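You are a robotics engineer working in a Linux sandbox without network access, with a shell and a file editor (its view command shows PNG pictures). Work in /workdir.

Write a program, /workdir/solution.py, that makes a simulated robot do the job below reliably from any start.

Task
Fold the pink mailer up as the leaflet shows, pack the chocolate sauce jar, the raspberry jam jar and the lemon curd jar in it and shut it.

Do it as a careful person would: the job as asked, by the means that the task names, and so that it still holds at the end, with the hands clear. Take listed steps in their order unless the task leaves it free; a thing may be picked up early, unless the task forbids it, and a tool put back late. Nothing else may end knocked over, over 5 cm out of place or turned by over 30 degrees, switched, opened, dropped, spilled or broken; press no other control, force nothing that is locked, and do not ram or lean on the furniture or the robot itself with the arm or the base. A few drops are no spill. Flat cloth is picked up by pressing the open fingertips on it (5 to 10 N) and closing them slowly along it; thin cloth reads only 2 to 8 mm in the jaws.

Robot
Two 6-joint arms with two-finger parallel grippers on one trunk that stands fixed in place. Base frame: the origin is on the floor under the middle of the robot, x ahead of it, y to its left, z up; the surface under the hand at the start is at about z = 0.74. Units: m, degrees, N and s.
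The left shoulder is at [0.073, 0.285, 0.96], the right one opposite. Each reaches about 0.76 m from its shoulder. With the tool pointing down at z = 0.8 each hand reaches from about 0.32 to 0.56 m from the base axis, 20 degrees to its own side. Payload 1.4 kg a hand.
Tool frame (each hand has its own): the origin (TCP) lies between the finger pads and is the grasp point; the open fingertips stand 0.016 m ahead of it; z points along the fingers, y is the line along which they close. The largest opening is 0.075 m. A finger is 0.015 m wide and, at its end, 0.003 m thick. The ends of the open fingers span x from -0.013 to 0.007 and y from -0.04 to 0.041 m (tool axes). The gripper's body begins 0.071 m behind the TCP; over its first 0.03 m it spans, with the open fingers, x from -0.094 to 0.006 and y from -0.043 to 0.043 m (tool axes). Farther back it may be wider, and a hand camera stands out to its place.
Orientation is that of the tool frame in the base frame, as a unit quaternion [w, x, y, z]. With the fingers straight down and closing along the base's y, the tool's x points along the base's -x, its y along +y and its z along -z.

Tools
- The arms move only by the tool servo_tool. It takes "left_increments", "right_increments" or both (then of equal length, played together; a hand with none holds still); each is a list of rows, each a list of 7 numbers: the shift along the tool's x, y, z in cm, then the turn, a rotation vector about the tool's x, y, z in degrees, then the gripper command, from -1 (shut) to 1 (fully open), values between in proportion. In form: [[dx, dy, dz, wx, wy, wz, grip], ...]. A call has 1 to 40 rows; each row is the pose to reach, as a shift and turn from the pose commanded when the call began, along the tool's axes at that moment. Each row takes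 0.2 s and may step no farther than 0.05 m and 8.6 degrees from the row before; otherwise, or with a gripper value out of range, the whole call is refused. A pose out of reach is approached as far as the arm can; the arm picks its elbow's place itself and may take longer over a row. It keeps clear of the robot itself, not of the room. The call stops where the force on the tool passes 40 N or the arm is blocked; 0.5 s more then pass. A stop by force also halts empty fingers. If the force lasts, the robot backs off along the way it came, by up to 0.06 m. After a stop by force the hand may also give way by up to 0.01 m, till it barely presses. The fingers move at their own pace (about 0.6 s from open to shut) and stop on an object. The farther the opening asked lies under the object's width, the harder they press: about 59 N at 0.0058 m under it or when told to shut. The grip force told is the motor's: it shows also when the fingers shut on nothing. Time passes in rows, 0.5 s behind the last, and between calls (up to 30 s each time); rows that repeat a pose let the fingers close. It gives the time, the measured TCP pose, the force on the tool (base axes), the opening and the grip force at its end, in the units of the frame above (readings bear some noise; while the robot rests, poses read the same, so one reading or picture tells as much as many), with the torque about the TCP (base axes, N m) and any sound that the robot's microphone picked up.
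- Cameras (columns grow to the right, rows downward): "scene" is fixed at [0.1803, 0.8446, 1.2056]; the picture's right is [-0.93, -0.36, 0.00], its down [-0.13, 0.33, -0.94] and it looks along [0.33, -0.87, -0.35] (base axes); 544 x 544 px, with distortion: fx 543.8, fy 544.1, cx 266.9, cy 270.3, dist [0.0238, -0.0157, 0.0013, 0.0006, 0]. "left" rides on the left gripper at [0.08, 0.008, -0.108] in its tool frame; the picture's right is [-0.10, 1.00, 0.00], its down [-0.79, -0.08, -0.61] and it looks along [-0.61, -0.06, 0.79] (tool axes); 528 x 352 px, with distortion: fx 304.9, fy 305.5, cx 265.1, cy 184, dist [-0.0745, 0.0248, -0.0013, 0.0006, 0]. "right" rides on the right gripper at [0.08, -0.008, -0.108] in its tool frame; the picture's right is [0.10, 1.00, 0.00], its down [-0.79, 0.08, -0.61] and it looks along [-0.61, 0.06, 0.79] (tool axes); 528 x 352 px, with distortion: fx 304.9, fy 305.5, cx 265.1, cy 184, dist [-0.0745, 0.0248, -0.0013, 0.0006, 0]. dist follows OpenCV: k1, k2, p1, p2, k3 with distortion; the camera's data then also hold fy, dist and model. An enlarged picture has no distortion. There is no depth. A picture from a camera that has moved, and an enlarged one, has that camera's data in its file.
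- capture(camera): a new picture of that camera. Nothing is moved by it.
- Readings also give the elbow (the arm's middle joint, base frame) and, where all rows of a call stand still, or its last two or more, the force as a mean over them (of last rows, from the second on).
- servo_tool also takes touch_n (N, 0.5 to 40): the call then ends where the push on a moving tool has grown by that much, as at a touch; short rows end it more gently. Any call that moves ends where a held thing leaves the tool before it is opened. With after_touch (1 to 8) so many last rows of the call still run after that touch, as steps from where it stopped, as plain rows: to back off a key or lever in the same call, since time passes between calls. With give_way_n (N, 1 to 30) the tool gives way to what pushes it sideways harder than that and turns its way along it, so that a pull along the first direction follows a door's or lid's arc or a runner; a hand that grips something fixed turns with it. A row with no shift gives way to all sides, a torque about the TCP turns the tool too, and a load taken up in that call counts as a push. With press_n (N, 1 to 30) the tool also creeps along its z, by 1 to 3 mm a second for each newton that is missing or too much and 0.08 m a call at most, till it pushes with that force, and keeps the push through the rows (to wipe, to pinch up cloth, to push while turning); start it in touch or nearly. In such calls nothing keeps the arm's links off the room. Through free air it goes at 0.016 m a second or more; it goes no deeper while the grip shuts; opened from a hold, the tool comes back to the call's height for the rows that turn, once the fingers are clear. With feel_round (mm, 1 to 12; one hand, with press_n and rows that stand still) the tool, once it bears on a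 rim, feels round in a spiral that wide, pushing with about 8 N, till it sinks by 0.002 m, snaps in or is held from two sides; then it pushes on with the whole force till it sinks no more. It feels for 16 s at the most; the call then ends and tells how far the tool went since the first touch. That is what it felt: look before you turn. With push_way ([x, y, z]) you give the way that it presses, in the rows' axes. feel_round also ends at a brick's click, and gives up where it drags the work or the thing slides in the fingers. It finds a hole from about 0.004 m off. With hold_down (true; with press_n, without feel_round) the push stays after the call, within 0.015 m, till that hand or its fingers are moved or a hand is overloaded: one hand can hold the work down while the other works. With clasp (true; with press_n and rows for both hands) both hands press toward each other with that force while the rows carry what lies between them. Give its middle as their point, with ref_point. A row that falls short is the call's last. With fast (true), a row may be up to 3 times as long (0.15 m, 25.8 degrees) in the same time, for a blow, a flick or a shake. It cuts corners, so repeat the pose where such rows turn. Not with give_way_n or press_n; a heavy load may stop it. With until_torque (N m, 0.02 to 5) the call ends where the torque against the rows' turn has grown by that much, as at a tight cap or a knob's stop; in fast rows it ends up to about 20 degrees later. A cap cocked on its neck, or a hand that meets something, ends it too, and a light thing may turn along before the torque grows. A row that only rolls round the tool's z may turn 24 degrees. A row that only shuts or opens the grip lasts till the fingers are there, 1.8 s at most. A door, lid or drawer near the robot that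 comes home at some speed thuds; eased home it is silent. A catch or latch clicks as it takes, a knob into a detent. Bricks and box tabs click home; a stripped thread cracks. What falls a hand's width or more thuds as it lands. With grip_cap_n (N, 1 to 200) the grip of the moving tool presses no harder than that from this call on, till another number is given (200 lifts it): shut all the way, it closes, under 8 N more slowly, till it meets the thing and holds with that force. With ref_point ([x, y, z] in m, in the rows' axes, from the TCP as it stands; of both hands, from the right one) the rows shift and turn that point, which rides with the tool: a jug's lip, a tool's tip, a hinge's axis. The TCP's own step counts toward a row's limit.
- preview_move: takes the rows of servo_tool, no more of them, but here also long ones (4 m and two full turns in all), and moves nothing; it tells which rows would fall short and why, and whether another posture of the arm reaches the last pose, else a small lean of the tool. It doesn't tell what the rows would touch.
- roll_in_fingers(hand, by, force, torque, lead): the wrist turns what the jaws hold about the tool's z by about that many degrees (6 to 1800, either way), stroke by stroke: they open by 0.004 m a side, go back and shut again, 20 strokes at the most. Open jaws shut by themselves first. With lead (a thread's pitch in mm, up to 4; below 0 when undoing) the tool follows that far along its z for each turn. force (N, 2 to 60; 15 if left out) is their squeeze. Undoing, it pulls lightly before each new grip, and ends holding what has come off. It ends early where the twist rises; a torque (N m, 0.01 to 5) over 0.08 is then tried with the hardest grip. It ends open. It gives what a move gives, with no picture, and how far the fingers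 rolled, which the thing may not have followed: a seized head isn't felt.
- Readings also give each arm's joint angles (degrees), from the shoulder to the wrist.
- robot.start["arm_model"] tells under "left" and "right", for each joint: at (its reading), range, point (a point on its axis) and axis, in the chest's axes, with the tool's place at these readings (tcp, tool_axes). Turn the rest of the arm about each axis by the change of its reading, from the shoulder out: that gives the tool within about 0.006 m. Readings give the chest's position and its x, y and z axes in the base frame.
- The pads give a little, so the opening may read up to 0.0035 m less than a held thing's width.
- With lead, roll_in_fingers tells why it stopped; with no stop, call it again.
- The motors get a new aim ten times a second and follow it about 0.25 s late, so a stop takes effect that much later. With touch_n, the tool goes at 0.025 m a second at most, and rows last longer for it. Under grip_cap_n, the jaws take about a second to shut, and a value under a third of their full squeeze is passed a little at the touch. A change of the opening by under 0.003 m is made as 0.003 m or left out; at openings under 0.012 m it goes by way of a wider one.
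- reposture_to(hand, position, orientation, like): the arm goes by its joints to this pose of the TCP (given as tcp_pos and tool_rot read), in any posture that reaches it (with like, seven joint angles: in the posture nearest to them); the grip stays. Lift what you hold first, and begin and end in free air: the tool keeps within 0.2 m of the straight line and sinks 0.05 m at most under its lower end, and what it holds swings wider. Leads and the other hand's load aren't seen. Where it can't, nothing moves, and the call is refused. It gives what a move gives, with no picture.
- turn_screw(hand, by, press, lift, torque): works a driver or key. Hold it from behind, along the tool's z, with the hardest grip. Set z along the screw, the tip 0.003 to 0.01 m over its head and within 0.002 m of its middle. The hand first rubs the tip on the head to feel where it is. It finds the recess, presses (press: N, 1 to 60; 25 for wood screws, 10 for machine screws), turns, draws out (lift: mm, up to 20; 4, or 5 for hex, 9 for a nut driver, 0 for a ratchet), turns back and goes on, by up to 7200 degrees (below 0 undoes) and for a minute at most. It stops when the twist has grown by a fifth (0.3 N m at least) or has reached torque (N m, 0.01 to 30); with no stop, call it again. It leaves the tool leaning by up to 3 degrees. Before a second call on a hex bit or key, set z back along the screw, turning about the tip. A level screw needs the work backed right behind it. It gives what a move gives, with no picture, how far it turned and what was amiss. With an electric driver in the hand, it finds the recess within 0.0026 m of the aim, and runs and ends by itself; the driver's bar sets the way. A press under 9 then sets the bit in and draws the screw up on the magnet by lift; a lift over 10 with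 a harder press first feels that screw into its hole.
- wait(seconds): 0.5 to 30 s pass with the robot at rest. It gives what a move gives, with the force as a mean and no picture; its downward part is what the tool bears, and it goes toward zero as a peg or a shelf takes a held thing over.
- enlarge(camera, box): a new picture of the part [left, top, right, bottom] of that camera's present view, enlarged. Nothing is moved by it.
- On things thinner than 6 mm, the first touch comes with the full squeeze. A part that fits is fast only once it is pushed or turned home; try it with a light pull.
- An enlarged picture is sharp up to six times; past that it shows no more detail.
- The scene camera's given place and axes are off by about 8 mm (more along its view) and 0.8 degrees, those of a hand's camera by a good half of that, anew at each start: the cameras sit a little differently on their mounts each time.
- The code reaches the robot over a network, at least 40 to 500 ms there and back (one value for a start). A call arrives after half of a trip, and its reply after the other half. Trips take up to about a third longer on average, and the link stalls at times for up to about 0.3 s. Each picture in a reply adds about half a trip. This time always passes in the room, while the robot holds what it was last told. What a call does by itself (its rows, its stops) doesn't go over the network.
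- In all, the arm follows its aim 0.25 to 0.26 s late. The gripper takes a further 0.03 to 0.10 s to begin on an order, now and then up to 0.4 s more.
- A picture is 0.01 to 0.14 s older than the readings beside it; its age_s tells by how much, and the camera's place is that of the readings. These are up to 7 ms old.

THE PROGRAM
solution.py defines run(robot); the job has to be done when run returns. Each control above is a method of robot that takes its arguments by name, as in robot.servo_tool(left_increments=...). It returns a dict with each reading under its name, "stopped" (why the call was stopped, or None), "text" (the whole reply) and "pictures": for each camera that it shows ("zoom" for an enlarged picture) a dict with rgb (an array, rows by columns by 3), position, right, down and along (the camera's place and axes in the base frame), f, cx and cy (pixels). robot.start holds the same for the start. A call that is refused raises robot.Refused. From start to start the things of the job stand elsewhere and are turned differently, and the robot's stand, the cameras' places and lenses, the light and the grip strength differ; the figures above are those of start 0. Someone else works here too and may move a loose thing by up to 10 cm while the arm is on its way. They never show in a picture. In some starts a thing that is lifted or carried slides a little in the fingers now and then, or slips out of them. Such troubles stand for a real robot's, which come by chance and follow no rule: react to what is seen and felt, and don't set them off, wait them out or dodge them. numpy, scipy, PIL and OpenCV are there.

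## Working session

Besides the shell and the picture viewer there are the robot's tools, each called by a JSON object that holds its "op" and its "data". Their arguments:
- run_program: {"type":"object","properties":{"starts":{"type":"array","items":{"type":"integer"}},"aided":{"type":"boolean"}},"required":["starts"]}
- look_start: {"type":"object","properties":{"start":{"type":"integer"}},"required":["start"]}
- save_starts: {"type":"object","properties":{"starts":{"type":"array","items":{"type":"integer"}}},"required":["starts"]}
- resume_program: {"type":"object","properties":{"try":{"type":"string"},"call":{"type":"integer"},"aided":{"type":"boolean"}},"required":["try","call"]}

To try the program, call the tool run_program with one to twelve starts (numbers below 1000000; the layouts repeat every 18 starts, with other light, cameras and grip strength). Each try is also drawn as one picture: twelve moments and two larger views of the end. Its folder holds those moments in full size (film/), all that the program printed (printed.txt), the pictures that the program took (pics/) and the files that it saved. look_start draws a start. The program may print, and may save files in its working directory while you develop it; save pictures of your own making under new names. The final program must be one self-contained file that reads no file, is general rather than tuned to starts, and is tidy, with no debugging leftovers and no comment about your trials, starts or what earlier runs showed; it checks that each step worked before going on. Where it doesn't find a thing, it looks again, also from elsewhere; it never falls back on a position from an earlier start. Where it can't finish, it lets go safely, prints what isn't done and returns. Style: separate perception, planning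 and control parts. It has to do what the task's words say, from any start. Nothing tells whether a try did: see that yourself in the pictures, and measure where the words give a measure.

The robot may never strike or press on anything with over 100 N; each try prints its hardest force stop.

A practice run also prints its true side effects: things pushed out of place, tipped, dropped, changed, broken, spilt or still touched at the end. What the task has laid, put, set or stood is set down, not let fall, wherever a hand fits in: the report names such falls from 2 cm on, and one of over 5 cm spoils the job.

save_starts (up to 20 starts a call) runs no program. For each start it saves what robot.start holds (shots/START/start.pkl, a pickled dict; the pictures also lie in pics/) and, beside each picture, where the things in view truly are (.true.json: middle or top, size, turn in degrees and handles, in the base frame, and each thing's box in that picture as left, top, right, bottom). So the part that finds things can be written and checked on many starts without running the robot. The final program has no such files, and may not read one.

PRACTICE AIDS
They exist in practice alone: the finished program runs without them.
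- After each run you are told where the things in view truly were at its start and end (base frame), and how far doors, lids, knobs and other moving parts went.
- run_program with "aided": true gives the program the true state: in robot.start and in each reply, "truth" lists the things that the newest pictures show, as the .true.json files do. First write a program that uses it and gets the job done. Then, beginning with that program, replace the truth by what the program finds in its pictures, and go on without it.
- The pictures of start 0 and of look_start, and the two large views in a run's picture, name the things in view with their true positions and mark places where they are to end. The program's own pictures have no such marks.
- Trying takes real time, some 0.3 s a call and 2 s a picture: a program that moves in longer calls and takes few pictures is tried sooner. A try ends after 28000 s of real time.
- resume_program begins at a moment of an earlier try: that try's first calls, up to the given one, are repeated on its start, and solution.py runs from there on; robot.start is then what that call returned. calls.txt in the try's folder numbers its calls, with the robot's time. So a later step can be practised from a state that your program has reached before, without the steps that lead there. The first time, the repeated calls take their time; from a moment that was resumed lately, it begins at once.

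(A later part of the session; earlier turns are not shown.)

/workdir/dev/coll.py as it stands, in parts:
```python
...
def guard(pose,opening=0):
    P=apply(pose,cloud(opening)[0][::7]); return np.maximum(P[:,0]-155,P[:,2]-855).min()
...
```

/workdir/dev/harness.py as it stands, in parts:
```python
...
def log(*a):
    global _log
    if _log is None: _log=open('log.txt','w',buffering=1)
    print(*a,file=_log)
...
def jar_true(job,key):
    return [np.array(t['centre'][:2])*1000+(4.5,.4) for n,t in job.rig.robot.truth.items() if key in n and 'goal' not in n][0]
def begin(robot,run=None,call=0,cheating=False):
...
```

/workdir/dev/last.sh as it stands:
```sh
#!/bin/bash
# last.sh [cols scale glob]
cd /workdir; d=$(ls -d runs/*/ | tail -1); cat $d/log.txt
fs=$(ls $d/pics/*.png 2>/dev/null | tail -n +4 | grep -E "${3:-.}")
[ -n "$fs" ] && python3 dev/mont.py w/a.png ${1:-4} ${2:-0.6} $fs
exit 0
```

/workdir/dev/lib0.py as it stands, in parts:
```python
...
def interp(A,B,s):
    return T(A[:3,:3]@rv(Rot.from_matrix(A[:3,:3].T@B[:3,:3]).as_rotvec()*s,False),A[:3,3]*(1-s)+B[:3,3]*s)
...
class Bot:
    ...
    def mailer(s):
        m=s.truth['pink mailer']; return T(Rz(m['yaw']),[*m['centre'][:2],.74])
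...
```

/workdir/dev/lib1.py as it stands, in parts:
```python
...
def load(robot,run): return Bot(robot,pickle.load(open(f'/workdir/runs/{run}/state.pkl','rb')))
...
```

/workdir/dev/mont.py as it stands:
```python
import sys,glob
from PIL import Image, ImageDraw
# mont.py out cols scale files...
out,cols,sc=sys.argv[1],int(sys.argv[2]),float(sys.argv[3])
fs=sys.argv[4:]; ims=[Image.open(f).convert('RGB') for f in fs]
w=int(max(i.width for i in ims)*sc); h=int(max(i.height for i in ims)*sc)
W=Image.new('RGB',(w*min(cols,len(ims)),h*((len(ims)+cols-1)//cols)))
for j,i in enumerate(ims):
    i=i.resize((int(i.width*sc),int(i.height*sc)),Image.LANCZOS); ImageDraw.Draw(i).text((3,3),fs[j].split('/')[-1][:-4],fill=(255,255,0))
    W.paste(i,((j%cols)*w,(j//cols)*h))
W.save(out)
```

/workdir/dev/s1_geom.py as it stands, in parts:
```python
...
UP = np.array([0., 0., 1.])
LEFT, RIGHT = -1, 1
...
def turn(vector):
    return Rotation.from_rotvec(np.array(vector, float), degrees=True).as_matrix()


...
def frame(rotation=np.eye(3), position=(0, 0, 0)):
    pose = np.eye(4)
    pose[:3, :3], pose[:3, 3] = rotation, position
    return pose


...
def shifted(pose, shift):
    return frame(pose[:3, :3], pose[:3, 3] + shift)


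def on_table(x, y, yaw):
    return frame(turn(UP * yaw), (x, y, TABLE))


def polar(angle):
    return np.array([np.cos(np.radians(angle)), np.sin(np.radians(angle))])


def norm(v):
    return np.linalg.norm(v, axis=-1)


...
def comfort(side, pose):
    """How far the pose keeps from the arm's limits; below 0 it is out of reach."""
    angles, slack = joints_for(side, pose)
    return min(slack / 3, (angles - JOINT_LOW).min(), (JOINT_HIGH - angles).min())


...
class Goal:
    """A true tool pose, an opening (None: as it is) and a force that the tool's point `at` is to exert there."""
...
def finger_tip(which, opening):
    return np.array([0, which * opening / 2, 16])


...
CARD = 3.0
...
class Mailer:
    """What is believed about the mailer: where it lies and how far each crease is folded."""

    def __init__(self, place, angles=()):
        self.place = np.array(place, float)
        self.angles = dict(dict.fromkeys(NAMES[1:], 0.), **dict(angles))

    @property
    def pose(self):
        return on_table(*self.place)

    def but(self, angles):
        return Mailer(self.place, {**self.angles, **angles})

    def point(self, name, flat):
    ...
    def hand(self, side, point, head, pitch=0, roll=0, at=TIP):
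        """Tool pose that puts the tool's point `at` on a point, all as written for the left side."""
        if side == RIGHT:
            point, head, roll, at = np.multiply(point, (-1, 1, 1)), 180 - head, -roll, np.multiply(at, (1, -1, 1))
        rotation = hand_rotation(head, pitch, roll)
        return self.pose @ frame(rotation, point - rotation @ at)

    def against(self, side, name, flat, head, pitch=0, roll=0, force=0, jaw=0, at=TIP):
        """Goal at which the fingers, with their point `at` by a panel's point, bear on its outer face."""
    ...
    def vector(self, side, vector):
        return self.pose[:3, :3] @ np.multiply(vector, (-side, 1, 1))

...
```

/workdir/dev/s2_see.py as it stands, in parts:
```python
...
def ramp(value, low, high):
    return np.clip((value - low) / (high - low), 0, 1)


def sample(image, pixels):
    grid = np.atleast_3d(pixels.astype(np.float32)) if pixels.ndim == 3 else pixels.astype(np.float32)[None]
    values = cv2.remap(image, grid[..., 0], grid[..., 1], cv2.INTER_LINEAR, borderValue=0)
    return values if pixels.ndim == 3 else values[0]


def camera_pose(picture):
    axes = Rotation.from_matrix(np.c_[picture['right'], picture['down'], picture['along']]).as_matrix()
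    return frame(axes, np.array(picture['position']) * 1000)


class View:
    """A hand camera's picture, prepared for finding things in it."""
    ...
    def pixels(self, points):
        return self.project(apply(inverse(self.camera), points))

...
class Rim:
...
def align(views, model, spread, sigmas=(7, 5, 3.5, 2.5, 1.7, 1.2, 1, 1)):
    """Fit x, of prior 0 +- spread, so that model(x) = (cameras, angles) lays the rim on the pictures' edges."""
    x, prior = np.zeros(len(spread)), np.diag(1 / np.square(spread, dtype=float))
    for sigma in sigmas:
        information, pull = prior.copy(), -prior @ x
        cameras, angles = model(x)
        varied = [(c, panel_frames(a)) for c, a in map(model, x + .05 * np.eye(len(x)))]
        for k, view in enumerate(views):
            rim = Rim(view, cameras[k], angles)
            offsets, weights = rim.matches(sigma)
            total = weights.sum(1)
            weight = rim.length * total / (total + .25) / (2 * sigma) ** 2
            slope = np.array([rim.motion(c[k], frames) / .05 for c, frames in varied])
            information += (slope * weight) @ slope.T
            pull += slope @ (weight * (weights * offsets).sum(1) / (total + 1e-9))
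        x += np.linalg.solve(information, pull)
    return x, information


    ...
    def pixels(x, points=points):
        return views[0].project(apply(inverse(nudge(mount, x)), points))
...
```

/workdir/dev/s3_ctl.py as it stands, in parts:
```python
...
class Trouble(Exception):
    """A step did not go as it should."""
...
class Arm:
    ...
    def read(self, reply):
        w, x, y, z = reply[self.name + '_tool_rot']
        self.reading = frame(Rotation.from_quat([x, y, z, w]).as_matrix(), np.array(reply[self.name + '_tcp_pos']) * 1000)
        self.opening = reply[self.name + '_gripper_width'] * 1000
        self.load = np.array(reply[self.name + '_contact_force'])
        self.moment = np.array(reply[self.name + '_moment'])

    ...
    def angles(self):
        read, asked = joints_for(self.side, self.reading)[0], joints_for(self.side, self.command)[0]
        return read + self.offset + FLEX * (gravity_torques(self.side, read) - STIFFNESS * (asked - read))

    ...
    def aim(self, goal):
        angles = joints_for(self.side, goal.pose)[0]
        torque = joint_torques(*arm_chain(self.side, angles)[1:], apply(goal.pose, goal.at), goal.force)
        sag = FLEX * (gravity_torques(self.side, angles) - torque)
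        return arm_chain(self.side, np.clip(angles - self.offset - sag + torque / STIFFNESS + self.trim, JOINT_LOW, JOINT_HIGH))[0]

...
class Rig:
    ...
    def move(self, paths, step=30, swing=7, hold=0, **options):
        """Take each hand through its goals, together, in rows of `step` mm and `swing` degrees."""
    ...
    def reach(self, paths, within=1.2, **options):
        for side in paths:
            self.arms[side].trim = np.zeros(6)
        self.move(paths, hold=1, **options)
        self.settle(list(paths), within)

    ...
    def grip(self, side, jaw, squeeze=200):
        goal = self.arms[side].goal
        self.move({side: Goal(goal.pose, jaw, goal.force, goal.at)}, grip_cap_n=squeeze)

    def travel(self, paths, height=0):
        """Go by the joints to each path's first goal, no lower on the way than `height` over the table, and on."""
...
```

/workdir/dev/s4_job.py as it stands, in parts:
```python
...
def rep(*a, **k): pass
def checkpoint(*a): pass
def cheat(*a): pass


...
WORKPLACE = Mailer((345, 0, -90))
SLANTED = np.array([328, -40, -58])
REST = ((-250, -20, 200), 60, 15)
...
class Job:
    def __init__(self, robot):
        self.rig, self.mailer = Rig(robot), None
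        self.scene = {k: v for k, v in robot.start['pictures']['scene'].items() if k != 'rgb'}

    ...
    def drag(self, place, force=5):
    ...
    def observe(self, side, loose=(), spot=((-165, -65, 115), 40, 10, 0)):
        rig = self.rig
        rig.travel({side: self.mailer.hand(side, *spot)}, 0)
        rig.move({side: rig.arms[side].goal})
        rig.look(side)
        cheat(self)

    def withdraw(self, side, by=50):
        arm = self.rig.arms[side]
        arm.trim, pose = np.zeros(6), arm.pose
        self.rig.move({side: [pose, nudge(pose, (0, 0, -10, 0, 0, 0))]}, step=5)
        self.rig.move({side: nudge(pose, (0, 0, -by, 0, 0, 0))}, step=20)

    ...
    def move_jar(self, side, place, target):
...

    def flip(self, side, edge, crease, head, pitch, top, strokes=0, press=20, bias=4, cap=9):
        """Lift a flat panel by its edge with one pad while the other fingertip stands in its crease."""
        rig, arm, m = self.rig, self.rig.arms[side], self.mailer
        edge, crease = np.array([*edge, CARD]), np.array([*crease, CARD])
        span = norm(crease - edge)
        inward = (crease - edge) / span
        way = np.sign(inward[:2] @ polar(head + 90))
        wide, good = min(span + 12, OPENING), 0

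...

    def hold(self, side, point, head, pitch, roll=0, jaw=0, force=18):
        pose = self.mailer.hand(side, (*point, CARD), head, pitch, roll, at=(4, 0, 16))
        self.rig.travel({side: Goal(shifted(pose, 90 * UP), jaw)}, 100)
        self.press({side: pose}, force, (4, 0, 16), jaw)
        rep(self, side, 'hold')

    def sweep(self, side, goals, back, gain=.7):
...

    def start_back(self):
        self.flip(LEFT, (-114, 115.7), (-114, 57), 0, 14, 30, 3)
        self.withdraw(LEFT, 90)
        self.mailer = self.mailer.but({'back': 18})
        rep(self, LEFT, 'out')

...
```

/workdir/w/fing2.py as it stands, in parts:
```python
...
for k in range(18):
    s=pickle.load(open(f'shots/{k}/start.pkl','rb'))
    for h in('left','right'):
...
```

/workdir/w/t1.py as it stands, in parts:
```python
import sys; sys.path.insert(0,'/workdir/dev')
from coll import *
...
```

View /workdir/w/a.png

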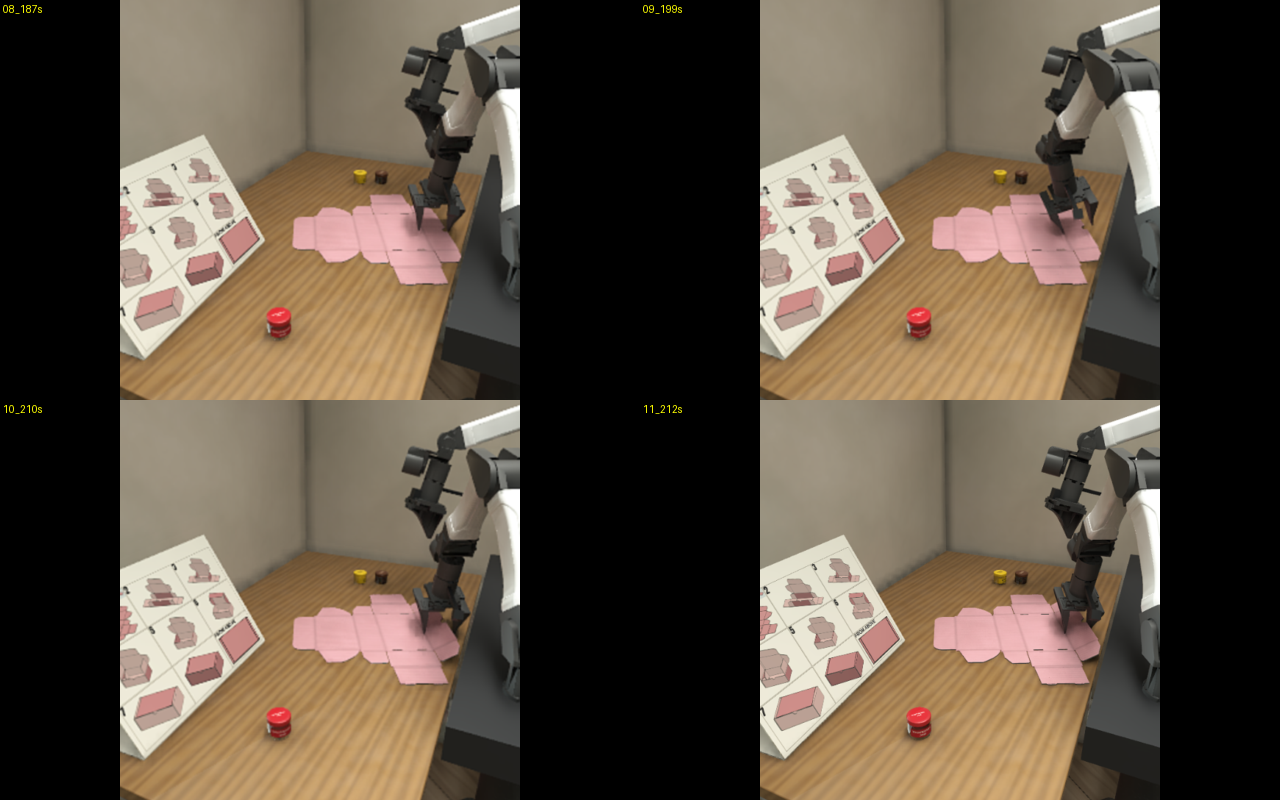

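```bash
cd /workdir && cat > w/t2.py <<'E'
import sys,pickle; sys.path.insert(0,'/workdir/dev')
from s2_see import *
tiles=[]
for k in range(18):
    st=pickle.load(open(f'shots/{k}/start.pkl','rb')); p=st['pictures']['scene']
    v=View(p,camera_pose(p),np.eye(4),75)
    xs=np.arange(760,40,-3.); ys=np.arange(480,-560,-5.)
    W=np.stack([*np.meshgrid(xs,ys,indexing='ij'),np.full((len(xs),len(ys)),740.)],-1)
    im=sample(p['rgb'],v.pixels(W)).copy()
    for x in (200,300,600): cv2.line(im,(0,int((760-x)/3)),(im.shape[1],int((760-x)/3)),(0,255,0),1)
    for y in (-400,0): cv2.line(im,(int((480-y)/5),0),(int((480-y)/5),im.shape[0]),(0,255,255),1)
    cv2.putText(im,str(k),(3,18),0,.6,(255,255,255),2); tiles.append(im)
cv2.imwrite('w/a.png',np.vstack([np.hstack(tiles[i:i+6]) for i in (0,6,12)])[...,::-1])
E
python3 w/t2.py
```

```text
(no output)
```

View /workdir/w/a.png

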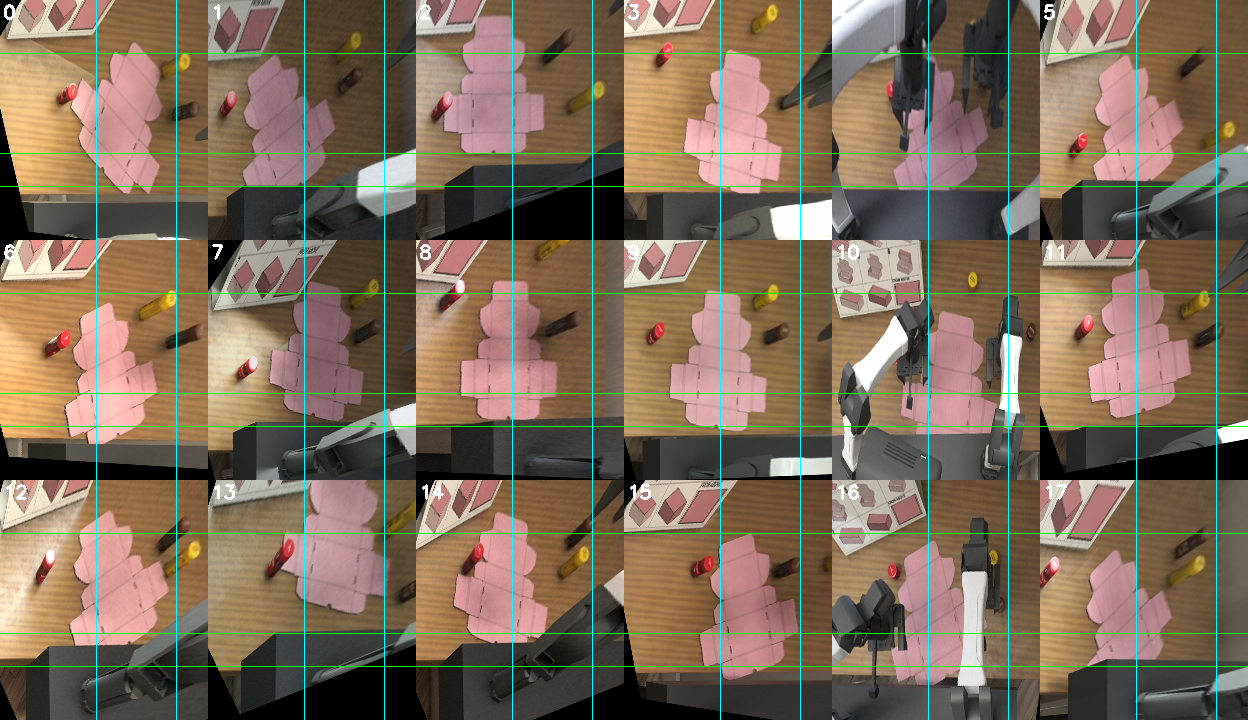

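```bash
cd /workdir
cat > w/t1.py <<'E'
import sys,pickle; sys.path.insert(0,'/workdir/dev')
from coll import *
from s4_job import *
job=pickle.load(open('runs/024_start9/ck_78.pkl','rb'))[0]
for a in job.rig.arms.values(): a.offset[:]=0; a.trim[:]=0
A=job.rig.arms[RIGHT]
def R(goals): 
    c=[A.aim(g) for g in goals]
    return '%3d %3d'%(min(min(comfort(RIGHT,p),comfort(RIGHT,g.pose)) for p,g in zip(c,goals)),min(guard(p,75) for p in c))
for yaw in (-108,-115,-122):
  for X in (-25,25):
    out=[]
    for x in (330,350,370):
      m=Mailer((x,-30,yaw))
      G=lambda r,y,f:Goal(m.hand(RIGHT,(X,-53,3),0,18,-r,at=(4,y,16)),0,-f*UP)
      out.append('%d: '%x+' / '.join(R([G(*s)]) for s in ((-2.5,37,20),(50,30,11),(66,0,7))))
    print(yaw,X,' | '.join(out))
E
python3 w/t1.py
```

```text
-108 -25 330:  42 -11 /  33  91 /   5 108 | 350:  45   5 /  28 111 /  -1 128 | 370:  48  23 /  23 131 /  -9 154
-108 25 330:  55   3 /  28 103 /   0 122 | 350:  58  20 /  22 123 / -11 152 | 370:  57  38 /  16 143 / -21 181
-115 -25 330:  45 -19 /  36  88 /  18 106 | 350:  47  -1 /  36 108 /  11 126 | 370:  51  16 /  33 128 /   4 146
-115 25 330:  58   1 /  34 107 /  14 126 | 350:  57  19 /  28 127 /   6 145 | 370:  53  37 /  21 147 /  -5 165
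-122 -25 330:  48 -27 /  35  81 /  23 105 | 350:  51 -11 /  35 101 /  24 125 | 370:  54   6 /  35 122 /  20 145
-122 25 330:  56  -4 /  35 104 /  22 130 | 350:  53  13 /  33 124 /  16 150 | 370:  49  32 /  27 145 /   9 170
```

```bash
cd /workdir && python3 - <<'E'
s=open('dev/s4_job.py').read()
s=s.replace("SLANTED = np.array([328, -40, -58])","SLANTED = np.array([355, -30, -120])")
a=s.index("    def flip("); b=s.index("    def hold(")
s=s[:a]+'''    def flip(self, side, edge, crease, head, pitch, top, strokes=0):
        """Lift a flat panel by its edge with one pad while the other fingertip stands in its crease."""
        rig, arm, m = self.rig, self.rig.arms[side], self.mailer
        edge, crease = np.array([*edge, CARD]), np.array([*crease, CARD])
        span = norm(crease - edge)
        inward = (crease - edge) / span
        way = np.sign(inward[:2] @ polar(head + 90))
        wide, good = min(span + 11, OPENING), 0

        def stance(roll, opening, jaw, down=0, push=0, share=1., rise=0):
            at = finger_tip(way, opening) + (4 * np.sign(pitch), 0, 0)
            pose = m.hand(side, crease + 6 * inward + rise * UP, head, pitch, -way * roll, at)
            return Goal(pose, jaw, m.vector(side, push * inward - down * UP), at * (1, -side * share, 1))
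        rig.travel({side: stance(-2.5, wide, wide, rise=90)}, 0)
        rig.reach({side: stance(-2.5, wide, wide, rise=8)}, step=20)
        rig.move({side: stance(-2.5, wide, wide, rise=-2)}, step=5)
        for _ in range(6):
            press, jaw = 14 if good else 20, span - 20
            rig.move({side: stance(-2.5, wide, wide, press, 0, .35)}, step=12, swing=5, hold=1)
            rep(self, side, 'down', finger_tip(way, arm.opening))
            rig.move({side: [stance(-2.5, span + 6, j, press, 4, .7) for j in np.linspace(wide - 4, jaw, 7)]}, grip_cap_n=10, hold=2)
            rep(self, side, 'close', finger_tip(way, arm.opening))
            if good and not strokes:
                rig.grip(side, 0, 14)
                rep(self, side, 'shut', finger_tip(way, arm.opening))
                jaw = 0
            grasp = arm.opening + 2
            if grasp > jaw + 10:
                rig.move({side: [stance(roll, grasp, jaw, np.interp(roll, (15, 38, 65), (press, 12, 10)),
                                        np.interp(roll, (15, 38, 65), (4, -1, -2.5))) for roll in np.linspace(2, top, 6)]}, swing=6, grip_cap_n=15)
                rep(self, side, 'rolled', finger_tip(way, arm.opening))
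                good += arm.opening > jaw + 4
            if arm.opening < 20:
                return
            rig.move({side: [stance(.35 * top, grasp, jaw, 12), stance(.35 * top, wide - 2, wide - 2, 12)]}, swing=5, hold=1)
            if arm.opening < 20 or good == strokes > 0:
                return
        raise Trouble('a panel would not lift')

    def fold_front(self, side, top=68):
        rig, m = self.rig, self.mailer
        self.flip(side, (25, -119.3), (25, -56.5), 0, 18, 52)

        def pinch(roll, down, jaw=0):
            return Goal(m.hand(side, (25, -56.5, 5), 0, 18, -roll, at=(4, 0, 16)), jaw, -down * UP)
        rig.move({side: pinch(0, 8)}, grip_cap_n=60, hold=2)
        rep(self, side, 'pinched')
        for roll in (25, 50, top):
            rig.move({side: pinch(roll, 7)}, swing=5, hold=1)
            rep(self, side, 'pinch rolled')
        rig.move({side: [pinch(30, 6), pinch(0, 3), pinch(-6, 2)]}, swing=6)
        rig.grip(side, 24)
        self.withdraw(side, 90)
        self.mailer = m.but({'front': 82})
        rep(self, side, 'out')

'''+s[b:]
a=s.index("    def start_back(")
s=s[:a]+'''    def start_back(self, side):
        self.flip(side, (-114, 115.7), (-114, 57), 0, 14, 30, 3)
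        self.withdraw(side, 90)
        self.mailer = self.mailer.but({'back': 18})
        rep(self, side, 'out')

    def lid_goal(self, side, angle, force=0):
        return self.mailer.but({'back': angle, 'lid': 7 * force}).against(side, 'tuck', (-62, 246), 90, 0, -45, force)

    def raise_back(self, side, top):
        rig, m = self.rig, self.mailer
        rest = m.angles['back']
        first = self.lid_goal(side, max(rest - 8, 9)).pose
        rig.travel({side: Goal(shifted(first, m.vector(side, (-55, 0, 70))), 0)}, 0)
        rig.reach({side: [shifted(first, m.vector(side, (-45, 0, 5))), first]}, step=20, within=3)
        rep(self, side, 'under')
        after = .58 * (top - 10)
        self.sweep(side, [self.lid_goal(side, a, 1.2 * ramp(a - rest, -10, 40)) for a in np.linspace(rest + 5, top, 8)],
                   [self.lid_goal(side, a) for a in np.linspace(top - 10, after - 12, 7)])
        pose = rig.arms[side].goal.pose
        rig.move({side: shifted(pose, m.vector(side, (-70, 0, 60)))})
        self.mailer = m.but({'back': after})
'''
open('dev/s4_job.py','w').write(s)
E
cat > solution.py <<'E'
import sys; sys.path.insert(0,'/workdir/dev')
from harness import *
def run(robot):
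    job=begin(robot,'024_start9',78,True)
    job.move_jar(RIGHT,jar_true(job,'choc'),(490,-340)); job.move_jar(RIGHT,jar_true(job,'lemon'),(560,-310))
    job.drag(SLANTED); cheat(job); job.drag(SLANTED); job.rest(LEFT); job.observe(RIGHT); checkpoint(job,'slanted')
    job.fold_front(RIGHT); job.observe(RIGHT); checkpoint(job,'front')
    job.hold(LEFT,(-70,-8),15,30,0,56); job.start_back(RIGHT); cheat(job); checkpoint(job,'back started')
    job.raise_back(RIGHT,100); job.withdraw(LEFT,90); job.observe(RIGHT); checkpoint(job,'back 100')
    job.hold(LEFT,(-200,0),20,30,0,70,20); job.raise_back(RIGHT,150); job.withdraw(LEFT,90); job.observe(RIGHT); checkpoint(job,'back 150')
E
python3 - <<'E'
h=open('/workdir/dev/harness.py').read()
h+='''
def guarded(f):
    def run(robot):
        try: f(robot)
        except Exception as e: log('FAILED',traceback.format_exc()[-420:])
    return run
'''
open('/workdir/dev/harness.py','w').write(h)
E
sed -i 's/^def run(robot):/@guarded\ndef run(robot):/' solution.py
```

```text
(no output)
```

{"op": "resume_program", "data": {"try": "024_start9", "call": 78, "aided": true}}

```text
start 9: the program ran to its end; ended at 393 s after 110 calls; force stops 0; side effects: mailer is still touched; mailer right back ear is still touched; picture: runs/031_start9/film.png
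truly, at the start (base frame, m): pink mailer middle [0.32, 0.003, 0.741], turned -96.0 degrees; chocolate sauce jar middle [0.465, -0.246, 0.759], turned 82.0 degrees; pink mailer inside top [0.324, 0.003, 0.743], turned -96.0 degrees; raspberry jam jar middle [0.472, 0.331, 0.759], turned -133.0 degrees; lemon curd jar middle [0.571, -0.195, 0.759], turned -107.0 degrees; pink mailer left outer wall middle [0.333, 0.137, 0.741], turned to -0.0 degrees (shut 90.0, open 0.0); pink mailer left wall top middle [0.337, 0.172, 0.741], turned to 0.0 degrees (shut 90.0, open 0.0); pink mailer left front ear middle [0.246, 0.136, 0.741], turned to -0.0 degrees (shut 90.0, open 0.0); pink mailer left inner wall middle [0.341, 0.206, 0.741], turned to 0.0 degrees (shut 90.0, open 0.0); pink mailer left back ear middle [0.419, 0.119, 0.741], turned to 0.0 degrees (shut 90.0, open 0.0); pink mailer front wall middle [0.232, 0.012, 0.741], turned to 0.0 degrees (shut 90.0, open 0.0); pink mailer back wall middle [0.407, -0.006, 0.741], turned to -0.0 degrees (shut 90.0, open 0.0); pink mailer left lid wing middle [0.505, 0.1, 0.741], turned to 0.0 degrees (shut 90.0, open 0.0); pink mailer right inner wall middle [0.299, -0.2, 0.741], turned to 0.0 degrees (shut 90.0, open 0.0); pink mailer lid middle [0.493, -0.015, 0.741], turned to -0.0 degrees (shut 90.0, open 0.0); pink mailer right wall top middle [0.302, -0.166, 0.741], turned to 0.0 degrees (shut 90.0, open 0.0)
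truly, at the end (base frame, m): pink mailer middle [0.351, -0.029, 0.741], turned -120.0 degrees; pink mailer inside top [0.354, -0.031, 0.743], turned -120.0 degrees; raspberry jam jar middle [0.472, 0.331, 0.759], turned -133.0 degrees; lemon curd jar middle [0.555, -0.311, 0.759], turned -107.0 degrees; pink mailer right back ear middle [0.363, -0.18, 0.741], turned to -0.0 degrees (shut 90.0, open 0.0); pink mailer left outer wall middle [0.418, 0.088, 0.742], turned to 0.2 degrees (shut 90.0, open 0.0); pink mailer right lid wing middle [0.444, -0.216, 0.742], turned to -0.1 degrees (shut 90.0, open 0.0); pink mailer left front ear middle [0.355, 0.113, 0.77], turned to -0.5 degrees (shut 90.0, open 0.0); pink mailer left wall top middle [0.436, 0.118, 0.742], turned to 0.1 degrees (shut 90.0, open 0.0); pink mailer front wall middle [0.292, 0.005, 0.771], turned to 69.4 degrees (shut 90.0, open 0.0); pink mailer left back ear middle [0.488, 0.036, 0.742], turned to 0.2 degrees (shut 90.0, open 0.0); pink mailer right outer wall middle [0.283, -0.146, 0.742], turned to 0.0 degrees (shut 90.0, open 0.0); pink mailer back wall middle [0.427, -0.073, 0.741], turned to 0.0 degrees (shut 90.0, open 0.0); pink mailer right wall top middle [0.266, -0.176, 0.742], turned to 0.2 degrees (shut 90.0, open 0.0); pink mailer left inner wall middle [0.453, 0.148, 0.742], turned to -0.0 degrees (shut 90.0, open 0.0); pink mailer lid middle [0.502, -0.116, 0.742], turned to 0.3 degrees (shut 90.0, open 0.0)
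truly, parts that move: pink mailer left outer wall turns from 90 (shut) to 0 (open) degrees: -0 at the start, -0 to 1 on the way, 0.2 at the end; pink mailer left wall top turns from 90 (shut) to 0 (open) degrees: 0 at the start, 0 to 0.3 on the way, 0.1 at the end; pink mailer left front ear turns from 90 (shut) to 0 (open) degrees: -0 at the start, -0.5 to -0 on the way, -0.5 at the end; pink mailer left inner wall turns from 90 (shut) to 0 (open) degrees: 0 at the start, 0 to 0 on the way, -0 at the end; pink mailer left back ear turns from 90 (shut) to 0 (open) degrees: 0 at the start, 0 to 0.2 on the way, 0.2 at the end; pink mailer front wall turns from 90 (shut) to 0 (open) degrees: 0 at the start, 0 to 124.2 on the way, 69.4 at the end; pink mailer back wall turns from 90 (shut) to 0 (open) degrees: -0 at the start, -0.1 to 27.6 on the way, 0 at the end; pink mailer left lid wing turns from 90 (shut) to 0 (open) degrees: 0 at the start, 0 to 0 on the way, 0 at the end
```

```bash
cd /workdir && dev/last.sh 3 0.7
```

```text
#81 jar r [-259   77    8] miss [ 2 -1  0] w42/36 F [0 1 1] (389 13 -88) 
#90 jar r [-208  183    9] miss [1 2 0] w42/35 F [ 0 -1 -1] (389 13 -88) 
#107 dragged l [-151    2    2] miss [ 1 -2  1] w0/42 F [-2  4  5] (358 -26 -116) 
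#107 dragged r [-151    1    3] miss [ 1 -1  0] w0/42 F [0 2 5] (358 -26 -116) 
#122 dragged l [-152   -1    2] miss [2 1 1] w0/42 F [-1  0  4] (352 -28 -120) 
#122 dragged r [-149    1    3] miss [-1 -1  0] w0/43 F [0 2 4] (352 -28 -120) 
== CK 128 slanted t=189.4 (352 -28 -120) 
   believed [ 356.5  -27.6 -120. ] 
#133 down r [ 31 -52   6] miss [-2  2 -2] w74/0 F [ 0  1 21] (352 -28 -120) 
#134 close r [ 30 -52   6] miss [-1  2 -2] w70/8 F [ 0 -3 22] (352 -28 -120) 
#135 rolled r [ 29 -57   7] miss [ 0 -2  8] w42/0 F [2 4 9] (352 -29 -120) front:10
#137 down r [ 29 -57   5] miss [ 0  6 -1] w74/0 F [ 1 -1 22] (352 -29 -120) front:10
#138 close r [ 29 -59   6] miss [-1  5 -2] w62/12 F [-1 -5 22] (351 -28 -120) front:10
#139 rolled r [ 28 -59   8] miss [ 1  8 -1] w58/12 F [-2 -1 12] (352 -29 -120) front:65
#141 down r [ 29 -59   6] miss [ 0  8 -2] w74/0 F [ 1 -2 16] (352 -29 -120) front:28
#142 close r [ 29 -63   6] miss [ 0  5 -2] w54/8 F [ 0 -5 16] (349 -27 -120) front:28
#143 shut r [ 29 -64   6] miss [ 0  5 -2] w53/14 F [-1 -5 16] (349 -27 -120) front:28
#144 rolled r [ 27 -61   8] miss [2 2 7] w24/1 F [ 0 -2  7] (346 -26 -120) front:118
#146 down r [ 27 -64   6] miss [ 2 12 -2] w71/0 F [ 0 -2 18] (345 -25 -120) front:61
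#147 close r [ 27 -65   6] miss [ 2  2 -2] w44/0 F [-1 -3 15] (344 -25 -120) front:61
#148 shut r [ 27 -67   6] miss [  2 -17  -3] w2/18 F [-2  0 16] (344 -25 -120) front:83
#149 pinched r [ 24 -65   5] miss [5 9 1] w2/56 F [-4 -2  6] (346 -27 -119) front:90
#150 pinch rolled r [ 24 -60   6] miss [5 4 1] w2/56 F [ 1 -3 10] (349 -29 -120) front:111
#151 pinch rolled r [ 24 -54  29] miss [  4  -1 -23] w2/56 F [-6 -3 19] (353 -30 -120 tilt12) front:122 back:12
#152 pinch rolled r [ 29 -46  60] miss [  0 -10 -54] w3/56 F [-4  0 25] (359 -29 -121 tilt28) front:124 back:28
#156 out r [ -1 -69  88] miss [0 0 3] w24/0 F [-1  0  0] (352 -29 -120 tilt7) front:70 back:7
== CK 159 front t=302.8 (352 -29 -120 tilt7) front:70 back:7
   believed [ 356.5  -28.6 -120. ] front:70 back:7
#164 hold l [-68  -5   5] miss [ 1 -2  0] w56/0 F [-1  1 18] (351 -29 -120) front:70 back:7
#169 down r [-111   53    4] miss [ 0 -1  0] w69/0 F [ 1 -4 23] (351 -29 -120) front:70
#170 close r [-110   56    3] miss [0 0 1] w55/8 F [ 1  3 21] (351 -29 -120) front:70
#171 rolled r [-109   57    6] miss [-1  1  2] w40/0 F [ 1  0 14] (351 -29 -120) front:70
#173 down r [-111   58    4] miss [ 1 -7  0] w70/0 F [-1 -2 20] (351 -29 -120) front:70
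#174 close r [-110   63    3] miss [ 0 -3  0] w48/10 F [-1  4 20] (351 -29 -120) front:70
#175 rolled r [-109   63    6] miss [-1 -7  1] w38/0 F [ 0  4 10] (351 -29 -120) front:70
#177 down r [-109   63    4] miss [ -1 -12   0] w71/0 F [-1  0 21] (351 -29 -120) front:70
#178 close r [-111   67    3] miss [ 1 -5  0] w43/9 F [ 1  4 19] (351 -29 -120) front:70
#180 down r [-109   68    4] miss [ -1 -17   0] w70/0 F [ 0  2 20] (351 -29 -120) front:70
#181 close r [-110   69    3] miss [ 0 -6  1] w41/12 F [ 0  3 22] (351 -29 -120) front:70
#183 down r [-109   70    4] miss [ -1 -19   0] w69/0 F [-1  4 20] (351 -29 -120) front:70
#184 close r [-111   69    3] miss [ 1 -6  1] w40/10 F [ 1  4 21] (351 -29 -120) front:70
#186 down r [-109   71    4] miss [ -1 -20   0] w70/0 F [-2  3 22] (351 -29 -120) front:70
#187 close r [-110   70    3] miss [ 0 -7  1] w40/10 F [ 1  4 21] (351 -29 -120) front:69
FAILED ; cheat(job); checkpoint(job,'back started')
                                        ~~~~~~~~~~~~~~^^^^^^^
  File "/workdir/dev/s4_job.py", line 192, in start_back
    self.flip(side, (-114, 115.7), (-114, 57), 0, 14, 30, 3)
    ~~~~~~~~~^^^^^^^^^^^^^^^^^^^^^^^^^^^^^^^^^^^^^^^^^^^^^^^
  File "/workdir/dev/s4_job.py", line 156, in flip
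    raise Trouble('a panel would not lift')
s3_ctl.Trouble: a panel would not lift
```

```bash
cd /workdir
python3 - <<'E'
s=open('dev/s1_geom.py').read()
s=s.replace('''    def __init__(self, place, angles=()):
        self.place = np.array(place, float)
''','''    def __init__(self, place, angles=(), tilt=np.eye(4)):
        self.place, self.tilt = np.array(place, float), tilt
''').replace('''        return on_table(*self.place)

    def but(self, angles):
        return Mailer(self.place, {**self.angles, **angles})
''','''        return on_table(*self.place) @ self.tilt

    def but(self, angles):
        return Mailer(self.place, {**self.angles, **angles}, self.tilt)

    def tipped(self, pivot, rotation):
        rotation = turn(rotation)
        return Mailer(self.place, self.angles, frame(rotation, pivot - rotation @ pivot))
''')
s=s.replace('''    """What is believed about the mailer: where it lies and how far each crease is folded."""
''','''    """What is believed about the mailer: where it lies and how far each crease is folded."""
    tilt = np.eye(4)
''')
open('dev/s1_geom.py','w').write(s)
s=open('dev/s4_job.py').read()
a=s.index("    def fold_front("); b=s.index("    def hold(")
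s=s[:a]+'''    def front_grip(self, side, m, x, angle, radius=32, pitch=18, down=0, jaw=0):
        """Goal for a pinch on the front wall, `radius` from its hinge, when the wall stands at `angle`."""
        point = (x, -56.5 - radius * polar(angle)[0], CARD / 2 + radius * polar(angle)[1])
        return Goal(m.hand(side, point, 0, pitch, 90 - angle, at=(4, 0, 16)), jaw, -down * UP, (4, 0, 16 + radius))

    def fold_front(self, side, top=158):
        rig, m = self.rig, self.mailer
        self.flip(side, (25, -119.3), (25, -56.5), 0, 18, 52)

        def grip(angle, radius, down=0, jaw=0):
            return self.front_grip(side, m, 25, angle, radius, 18, down, jaw)
        rig.move({side: grip(90, 5, 8)}, grip_cap_n=60, hold=2)
        rep(self, side, 'pinched')
        rig.move({side: [grip(112, 5, 7), grip(90, 5, 5), grip(62, 5)]}, swing=5)
        rig.grip(side, 16)
        rig.reach({side: grip(62, 32, 0, 16)}, within=2.5)
        rig.grip(side, 0, 60)
        rep(self, side, 'regripped')
        rig.move({side: [grip(angle, 32, 6) for angle in (75, 90, 105, 120)]}, swing=6)
        for angle in (135, 147, top):
            rig.move({side: grip(angle, 32, 7)}, swing=5, hold=1)
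            rep(self, side, 'pinch rolled')
        rig.move({side: [grip(130, 32, 5), grip(105, 32, 3), grip(88, 32, 1)]}, swing=6)
        self.mailer = m.but({'front': 84})

    def carry(self, side, place, x, angle, radius=32, pitch=18):
        begin = self.mailer.place
        stops = [Mailer(begin + (place - begin) * share, self.mailer.angles) for share in np.linspace(0, 1, 5)[1:]]
        self.rig.reach({side: [self.front_grip(side, m, x, angle, radius, pitch) for m in stops]}, step=12, swing=4, within=2)
        self.mailer = stops[-1]

    def start_back(self, side, top=58):
        rig = self.rig
        self.carry(side, CREASING, 25, 88)
        rep(self, side, 'carried')
        m = self.mailer
        self.hold(-side, (-75, 95), 15, 30, 0, 0, 12)

        def lifted(angle, force):
            goal = self.front_grip(side, m.tipped(np.array([0, 56.5, CARD / 2]), (-angle, 0, 0)), 25, 88 - angle / 4)
            goal.force = m.vector(side, (0, *(force * polar(90 - angle))))
            return goal
        self.sweep(side, [lifted(a, 2) for a in np.linspace(12, top, 5)], [lifted(a, 0) for a in np.linspace(top - 10, 22, 4)])
        self.withdraw(-side, 30)
        rig.move({side: [lifted(12, 0), lifted(0, -1)]}, step=12)
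        rep(self, side, 'down')
        rig.grip(side, 30)
        self.withdraw(side, 60)
        self.mailer = m.but({'back': 26})
        rep(self, side, 'out')

'''+s[b:]
a=s.index("    def start_back(self, side):"); b=s.index("    def lid_goal(")
s=s[:a]+s[b:]
s=s.replace("SLANTED = ","CREASING = np.array([320, -20, -110])\nSLANTED = ")
open('dev/s4_job.py','w').write(s)
E
cat > solution.py <<'E'
import sys; sys.path.insert(0,'/workdir/dev')
from harness import *
@guarded
def run(robot):
    job=begin(robot,'031_start9',128,True)
    job.fold_front(RIGHT); checkpoint(job,'front')
    job.start_back(RIGHT); job.observe(RIGHT); checkpoint(job,'back started')
    job.hold(LEFT,(-70,-8),15,30,0,56); 
    job.raise_back(RIGHT,100); job.withdraw(LEFT,90); job.observe(RIGHT); checkpoint(job,'back 100')
    job.hold(LEFT,(-200,0),20,30,0,70,20); job.raise_back(RIGHT,150); job.withdraw(LEFT,90); job.observe(RIGHT); checkpoint(job,'back 150')
E
```

```text
(no output)
```

{"op": "resume_program", "data": {"try": "031_start9", "call": 128, "aided": true}}

```text
start 9: the program ran to its end; ended at 281 s after 17 calls; force stops 0; side effects: mailer is still touched; mailer front is still touched; picture: runs/032_start9/film.png
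truly, at the start (base frame, m): pink mailer middle [0.32, 0.003, 0.741], turned -96.0 degrees; chocolate sauce jar middle [0.465, -0.246, 0.759], turned 82.0 degrees; pink mailer inside top [0.324, 0.003, 0.743], turned -96.0 degrees; raspberry jam jar middle [0.472, 0.331, 0.759], turned -133.0 degrees; lemon curd jar middle [0.571, -0.195, 0.759], turned -107.0 degrees; pink mailer left outer wall middle [0.333, 0.137, 0.741], turned to -0.0 degrees (shut 90.0, open 0.0); pink mailer left wall top middle [0.337, 0.172, 0.741], turned to 0.0 degrees (shut 90.0, open 0.0); pink mailer left front ear middle [0.246, 0.136, 0.741], turned to -0.0 degrees (shut 90.0, open 0.0); pink mailer left inner wall middle [0.341, 0.206, 0.741], turned to 0.0 degrees (shut 90.0, open 0.0); pink mailer left back ear middle [0.419, 0.119, 0.741], turned to 0.0 degrees (shut 90.0, open 0.0); pink mailer front wall middle [0.232, 0.012, 0.741], turned to 0.0 degrees (shut 90.0, open 0.0); pink mailer back wall middle [0.407, -0.006, 0.741], turned to -0.0 degrees (shut 90.0, open 0.0); pink mailer left lid wing middle [0.505, 0.1, 0.741], turned to 0.0 degrees (shut 90.0, open 0.0); pink mailer right inner wall middle [0.299, -0.2, 0.741], turned to 0.0 degrees (shut 90.0, open 0.0); pink mailer lid middle [0.493, -0.015, 0.741], turned to -0.0 degrees (shut 90.0, open 0.0); pink mailer right wall top middle [0.302, -0.166, 0.741], turned to 0.0 degrees (shut 90.0, open 0.0)
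truly, at the end (base frame, m): pink mailer middle [0.34, -0.022, 0.744], turned -120.0 degrees; pink mailer inside top [0.344, -0.024, 0.745], turned -120.0 degrees; raspberry jam jar middle [0.472, 0.331, 0.759], turned -133.0 degrees; pink mailer front wall middle [0.307, -0.003, 0.771], turned to 123.7 degrees (shut 90.0, open 0.0); pink mailer left front ear middle [0.369, 0.106, 0.77], turned to 0.0 degrees (shut 90.0, open 0.0); pink mailer left outer wall middle [0.408, 0.095, 0.744], turned to 0.2 degrees (shut 90.0, open 0.0); pink mailer back wall middle [0.416, -0.066, 0.742], turned to 2.1 degrees (shut 90.0, open 0.0); pink mailer right front ear middle [0.244, -0.11, 0.77], turned to 0.0 degrees (shut 90.0, open 0.0); pink mailer left wall top middle [0.425, 0.125, 0.744], turned to 0.2 degrees (shut 90.0, open 0.0); pink mailer left back ear middle [0.478, 0.043, 0.742], turned to 0.3 degrees (shut 90.0, open 0.0); pink mailer right outer wall middle [0.272, -0.139, 0.744], turned to 0.1 degrees (shut 90.0, open 0.0); pink mailer left inner wall middle [0.442, 0.155, 0.744], turned to -0.0 degrees (shut 90.0, open 0.0); pink mailer right back ear middle [0.352, -0.173, 0.742], turned to 0.2 degrees (shut 90.0, open 0.0); pink mailer right wall top middle [0.255, -0.169, 0.744], turned to 0.2 degrees (shut 90.0, open 0.0); pink mailer lid middle [0.491, -0.109, 0.742], turned to 0.1 degrees (shut 90.0, open 0.0); pink mailer right inner wall middle [0.238, -0.198, 0.744], turned to -0.0 degrees (shut 90.0, open 0.0)
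truly, parts that move: pink mailer left outer wall turns from 90 (shut) to 0 (open) degrees: -0 at the start, -0 to 0.3 on the way, 0.2 at the end; pink mailer left wall top turns from 90 (shut) to 0 (open) degrees: 0 at the start, 0 to 0.3 on the way, 0.2 at the end; pink mailer left front ear turns from 90 (shut) to 0 (open) degrees: -0 at the start, -0 to -0 on the way, 0 at the end; pink mailer left inner wall turns from 90 (shut) to 0 (open) degrees: 0 at the start, 0 to 0 on the way, -0 at the end; pink mailer left back ear turns from 90 (shut) to 0 (open) degrees: 0 at the start, 0 to 0.3 on the way, 0.3 at the end; pink mailer front wall turns from 90 (shut) to 0 (open) degrees: 0 at the start, 0 to 123.7 on the way, 123.7 at the end; pink mailer back wall turns from 90 (shut) to 0 (open) degrees: -0 at the start, -0.1 to 2.1 on the way, 2.1 at the end; pink mailer left lid wing turns from 90 (shut) to 0 (open) degrees: 0 at the start, 0 to 0 on the way, 0 at the end
```

```bash
cd /workdir && dev/last.sh 3 0.7
```

```text
#133 down r [ 31 -52   6] miss [-2  1 -2] w74/0 F [ 0  2 21] (352 -28 -120) 
#134 close r [ 30 -53   6] miss [-2  2 -2] w70/11 F [ 1 -3 22] (352 -28 -120) 
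#135 rolled r [ 30 -54   7] miss [-1 -3  7] w46/0 F [ 2  4 10] (352 -29 -120) front:10
#137 down r [ 31 -55   6] miss [-2  3 -2] w72/0 F [-1  0 22] (352 -28 -120) front:10
#138 close r [ 30 -56   6] miss [-1  4 -2] w66/9 F [ 0 -5 21] (351 -28 -120) front:10
#139 rolled r [ 28 -58   8] miss [1 6 0] w57/11 F [ 0  0 12] (353 -29 -120) front:64
#141 down r [ 30 -58   6] miss [-1  7 -1] w74/0 F [-1 -2 15] (353 -29 -120) front:28
#142 close r [ 29 -64   6] miss [ 0  6 -2] w54/11 F [-1 -4 16] (348 -27 -120) front:28
#143 shut r [ 29 -64   6] miss [ 0  6 -2] w54/11 F [-1 -4 16] (348 -27 -120) front:28
#144 rolled r [ 29 -61  22] miss [ 0  4 -9] w31/10 F [ 0  2 12] (347 -26 -120) front:101
#145 STOP stopped in row 3 (right hand): the held thing left the tool; the commanded pose is now the measured one
FAILED workdir/dev/s3_ctl.py", line 81, in move
    self.play({side: r[k:k + 40] for side, r in rows.items()}, options)
    ~~~~~~~~~^^^^^^^^^^^^^^^^^^^^^^^^^^^^^^^^^^^^^^^^^^^^^^^^^^^^^^^^^^
  File "/workdir/dev/s3_ctl.py", line 98, in play
    raise Trouble(reply['stopped'] or 'a pose was out of reach')
s3_ctl.Trouble: stopped in row 3 (right hand): the held thing left the tool; the commanded pose is now the measured one
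```

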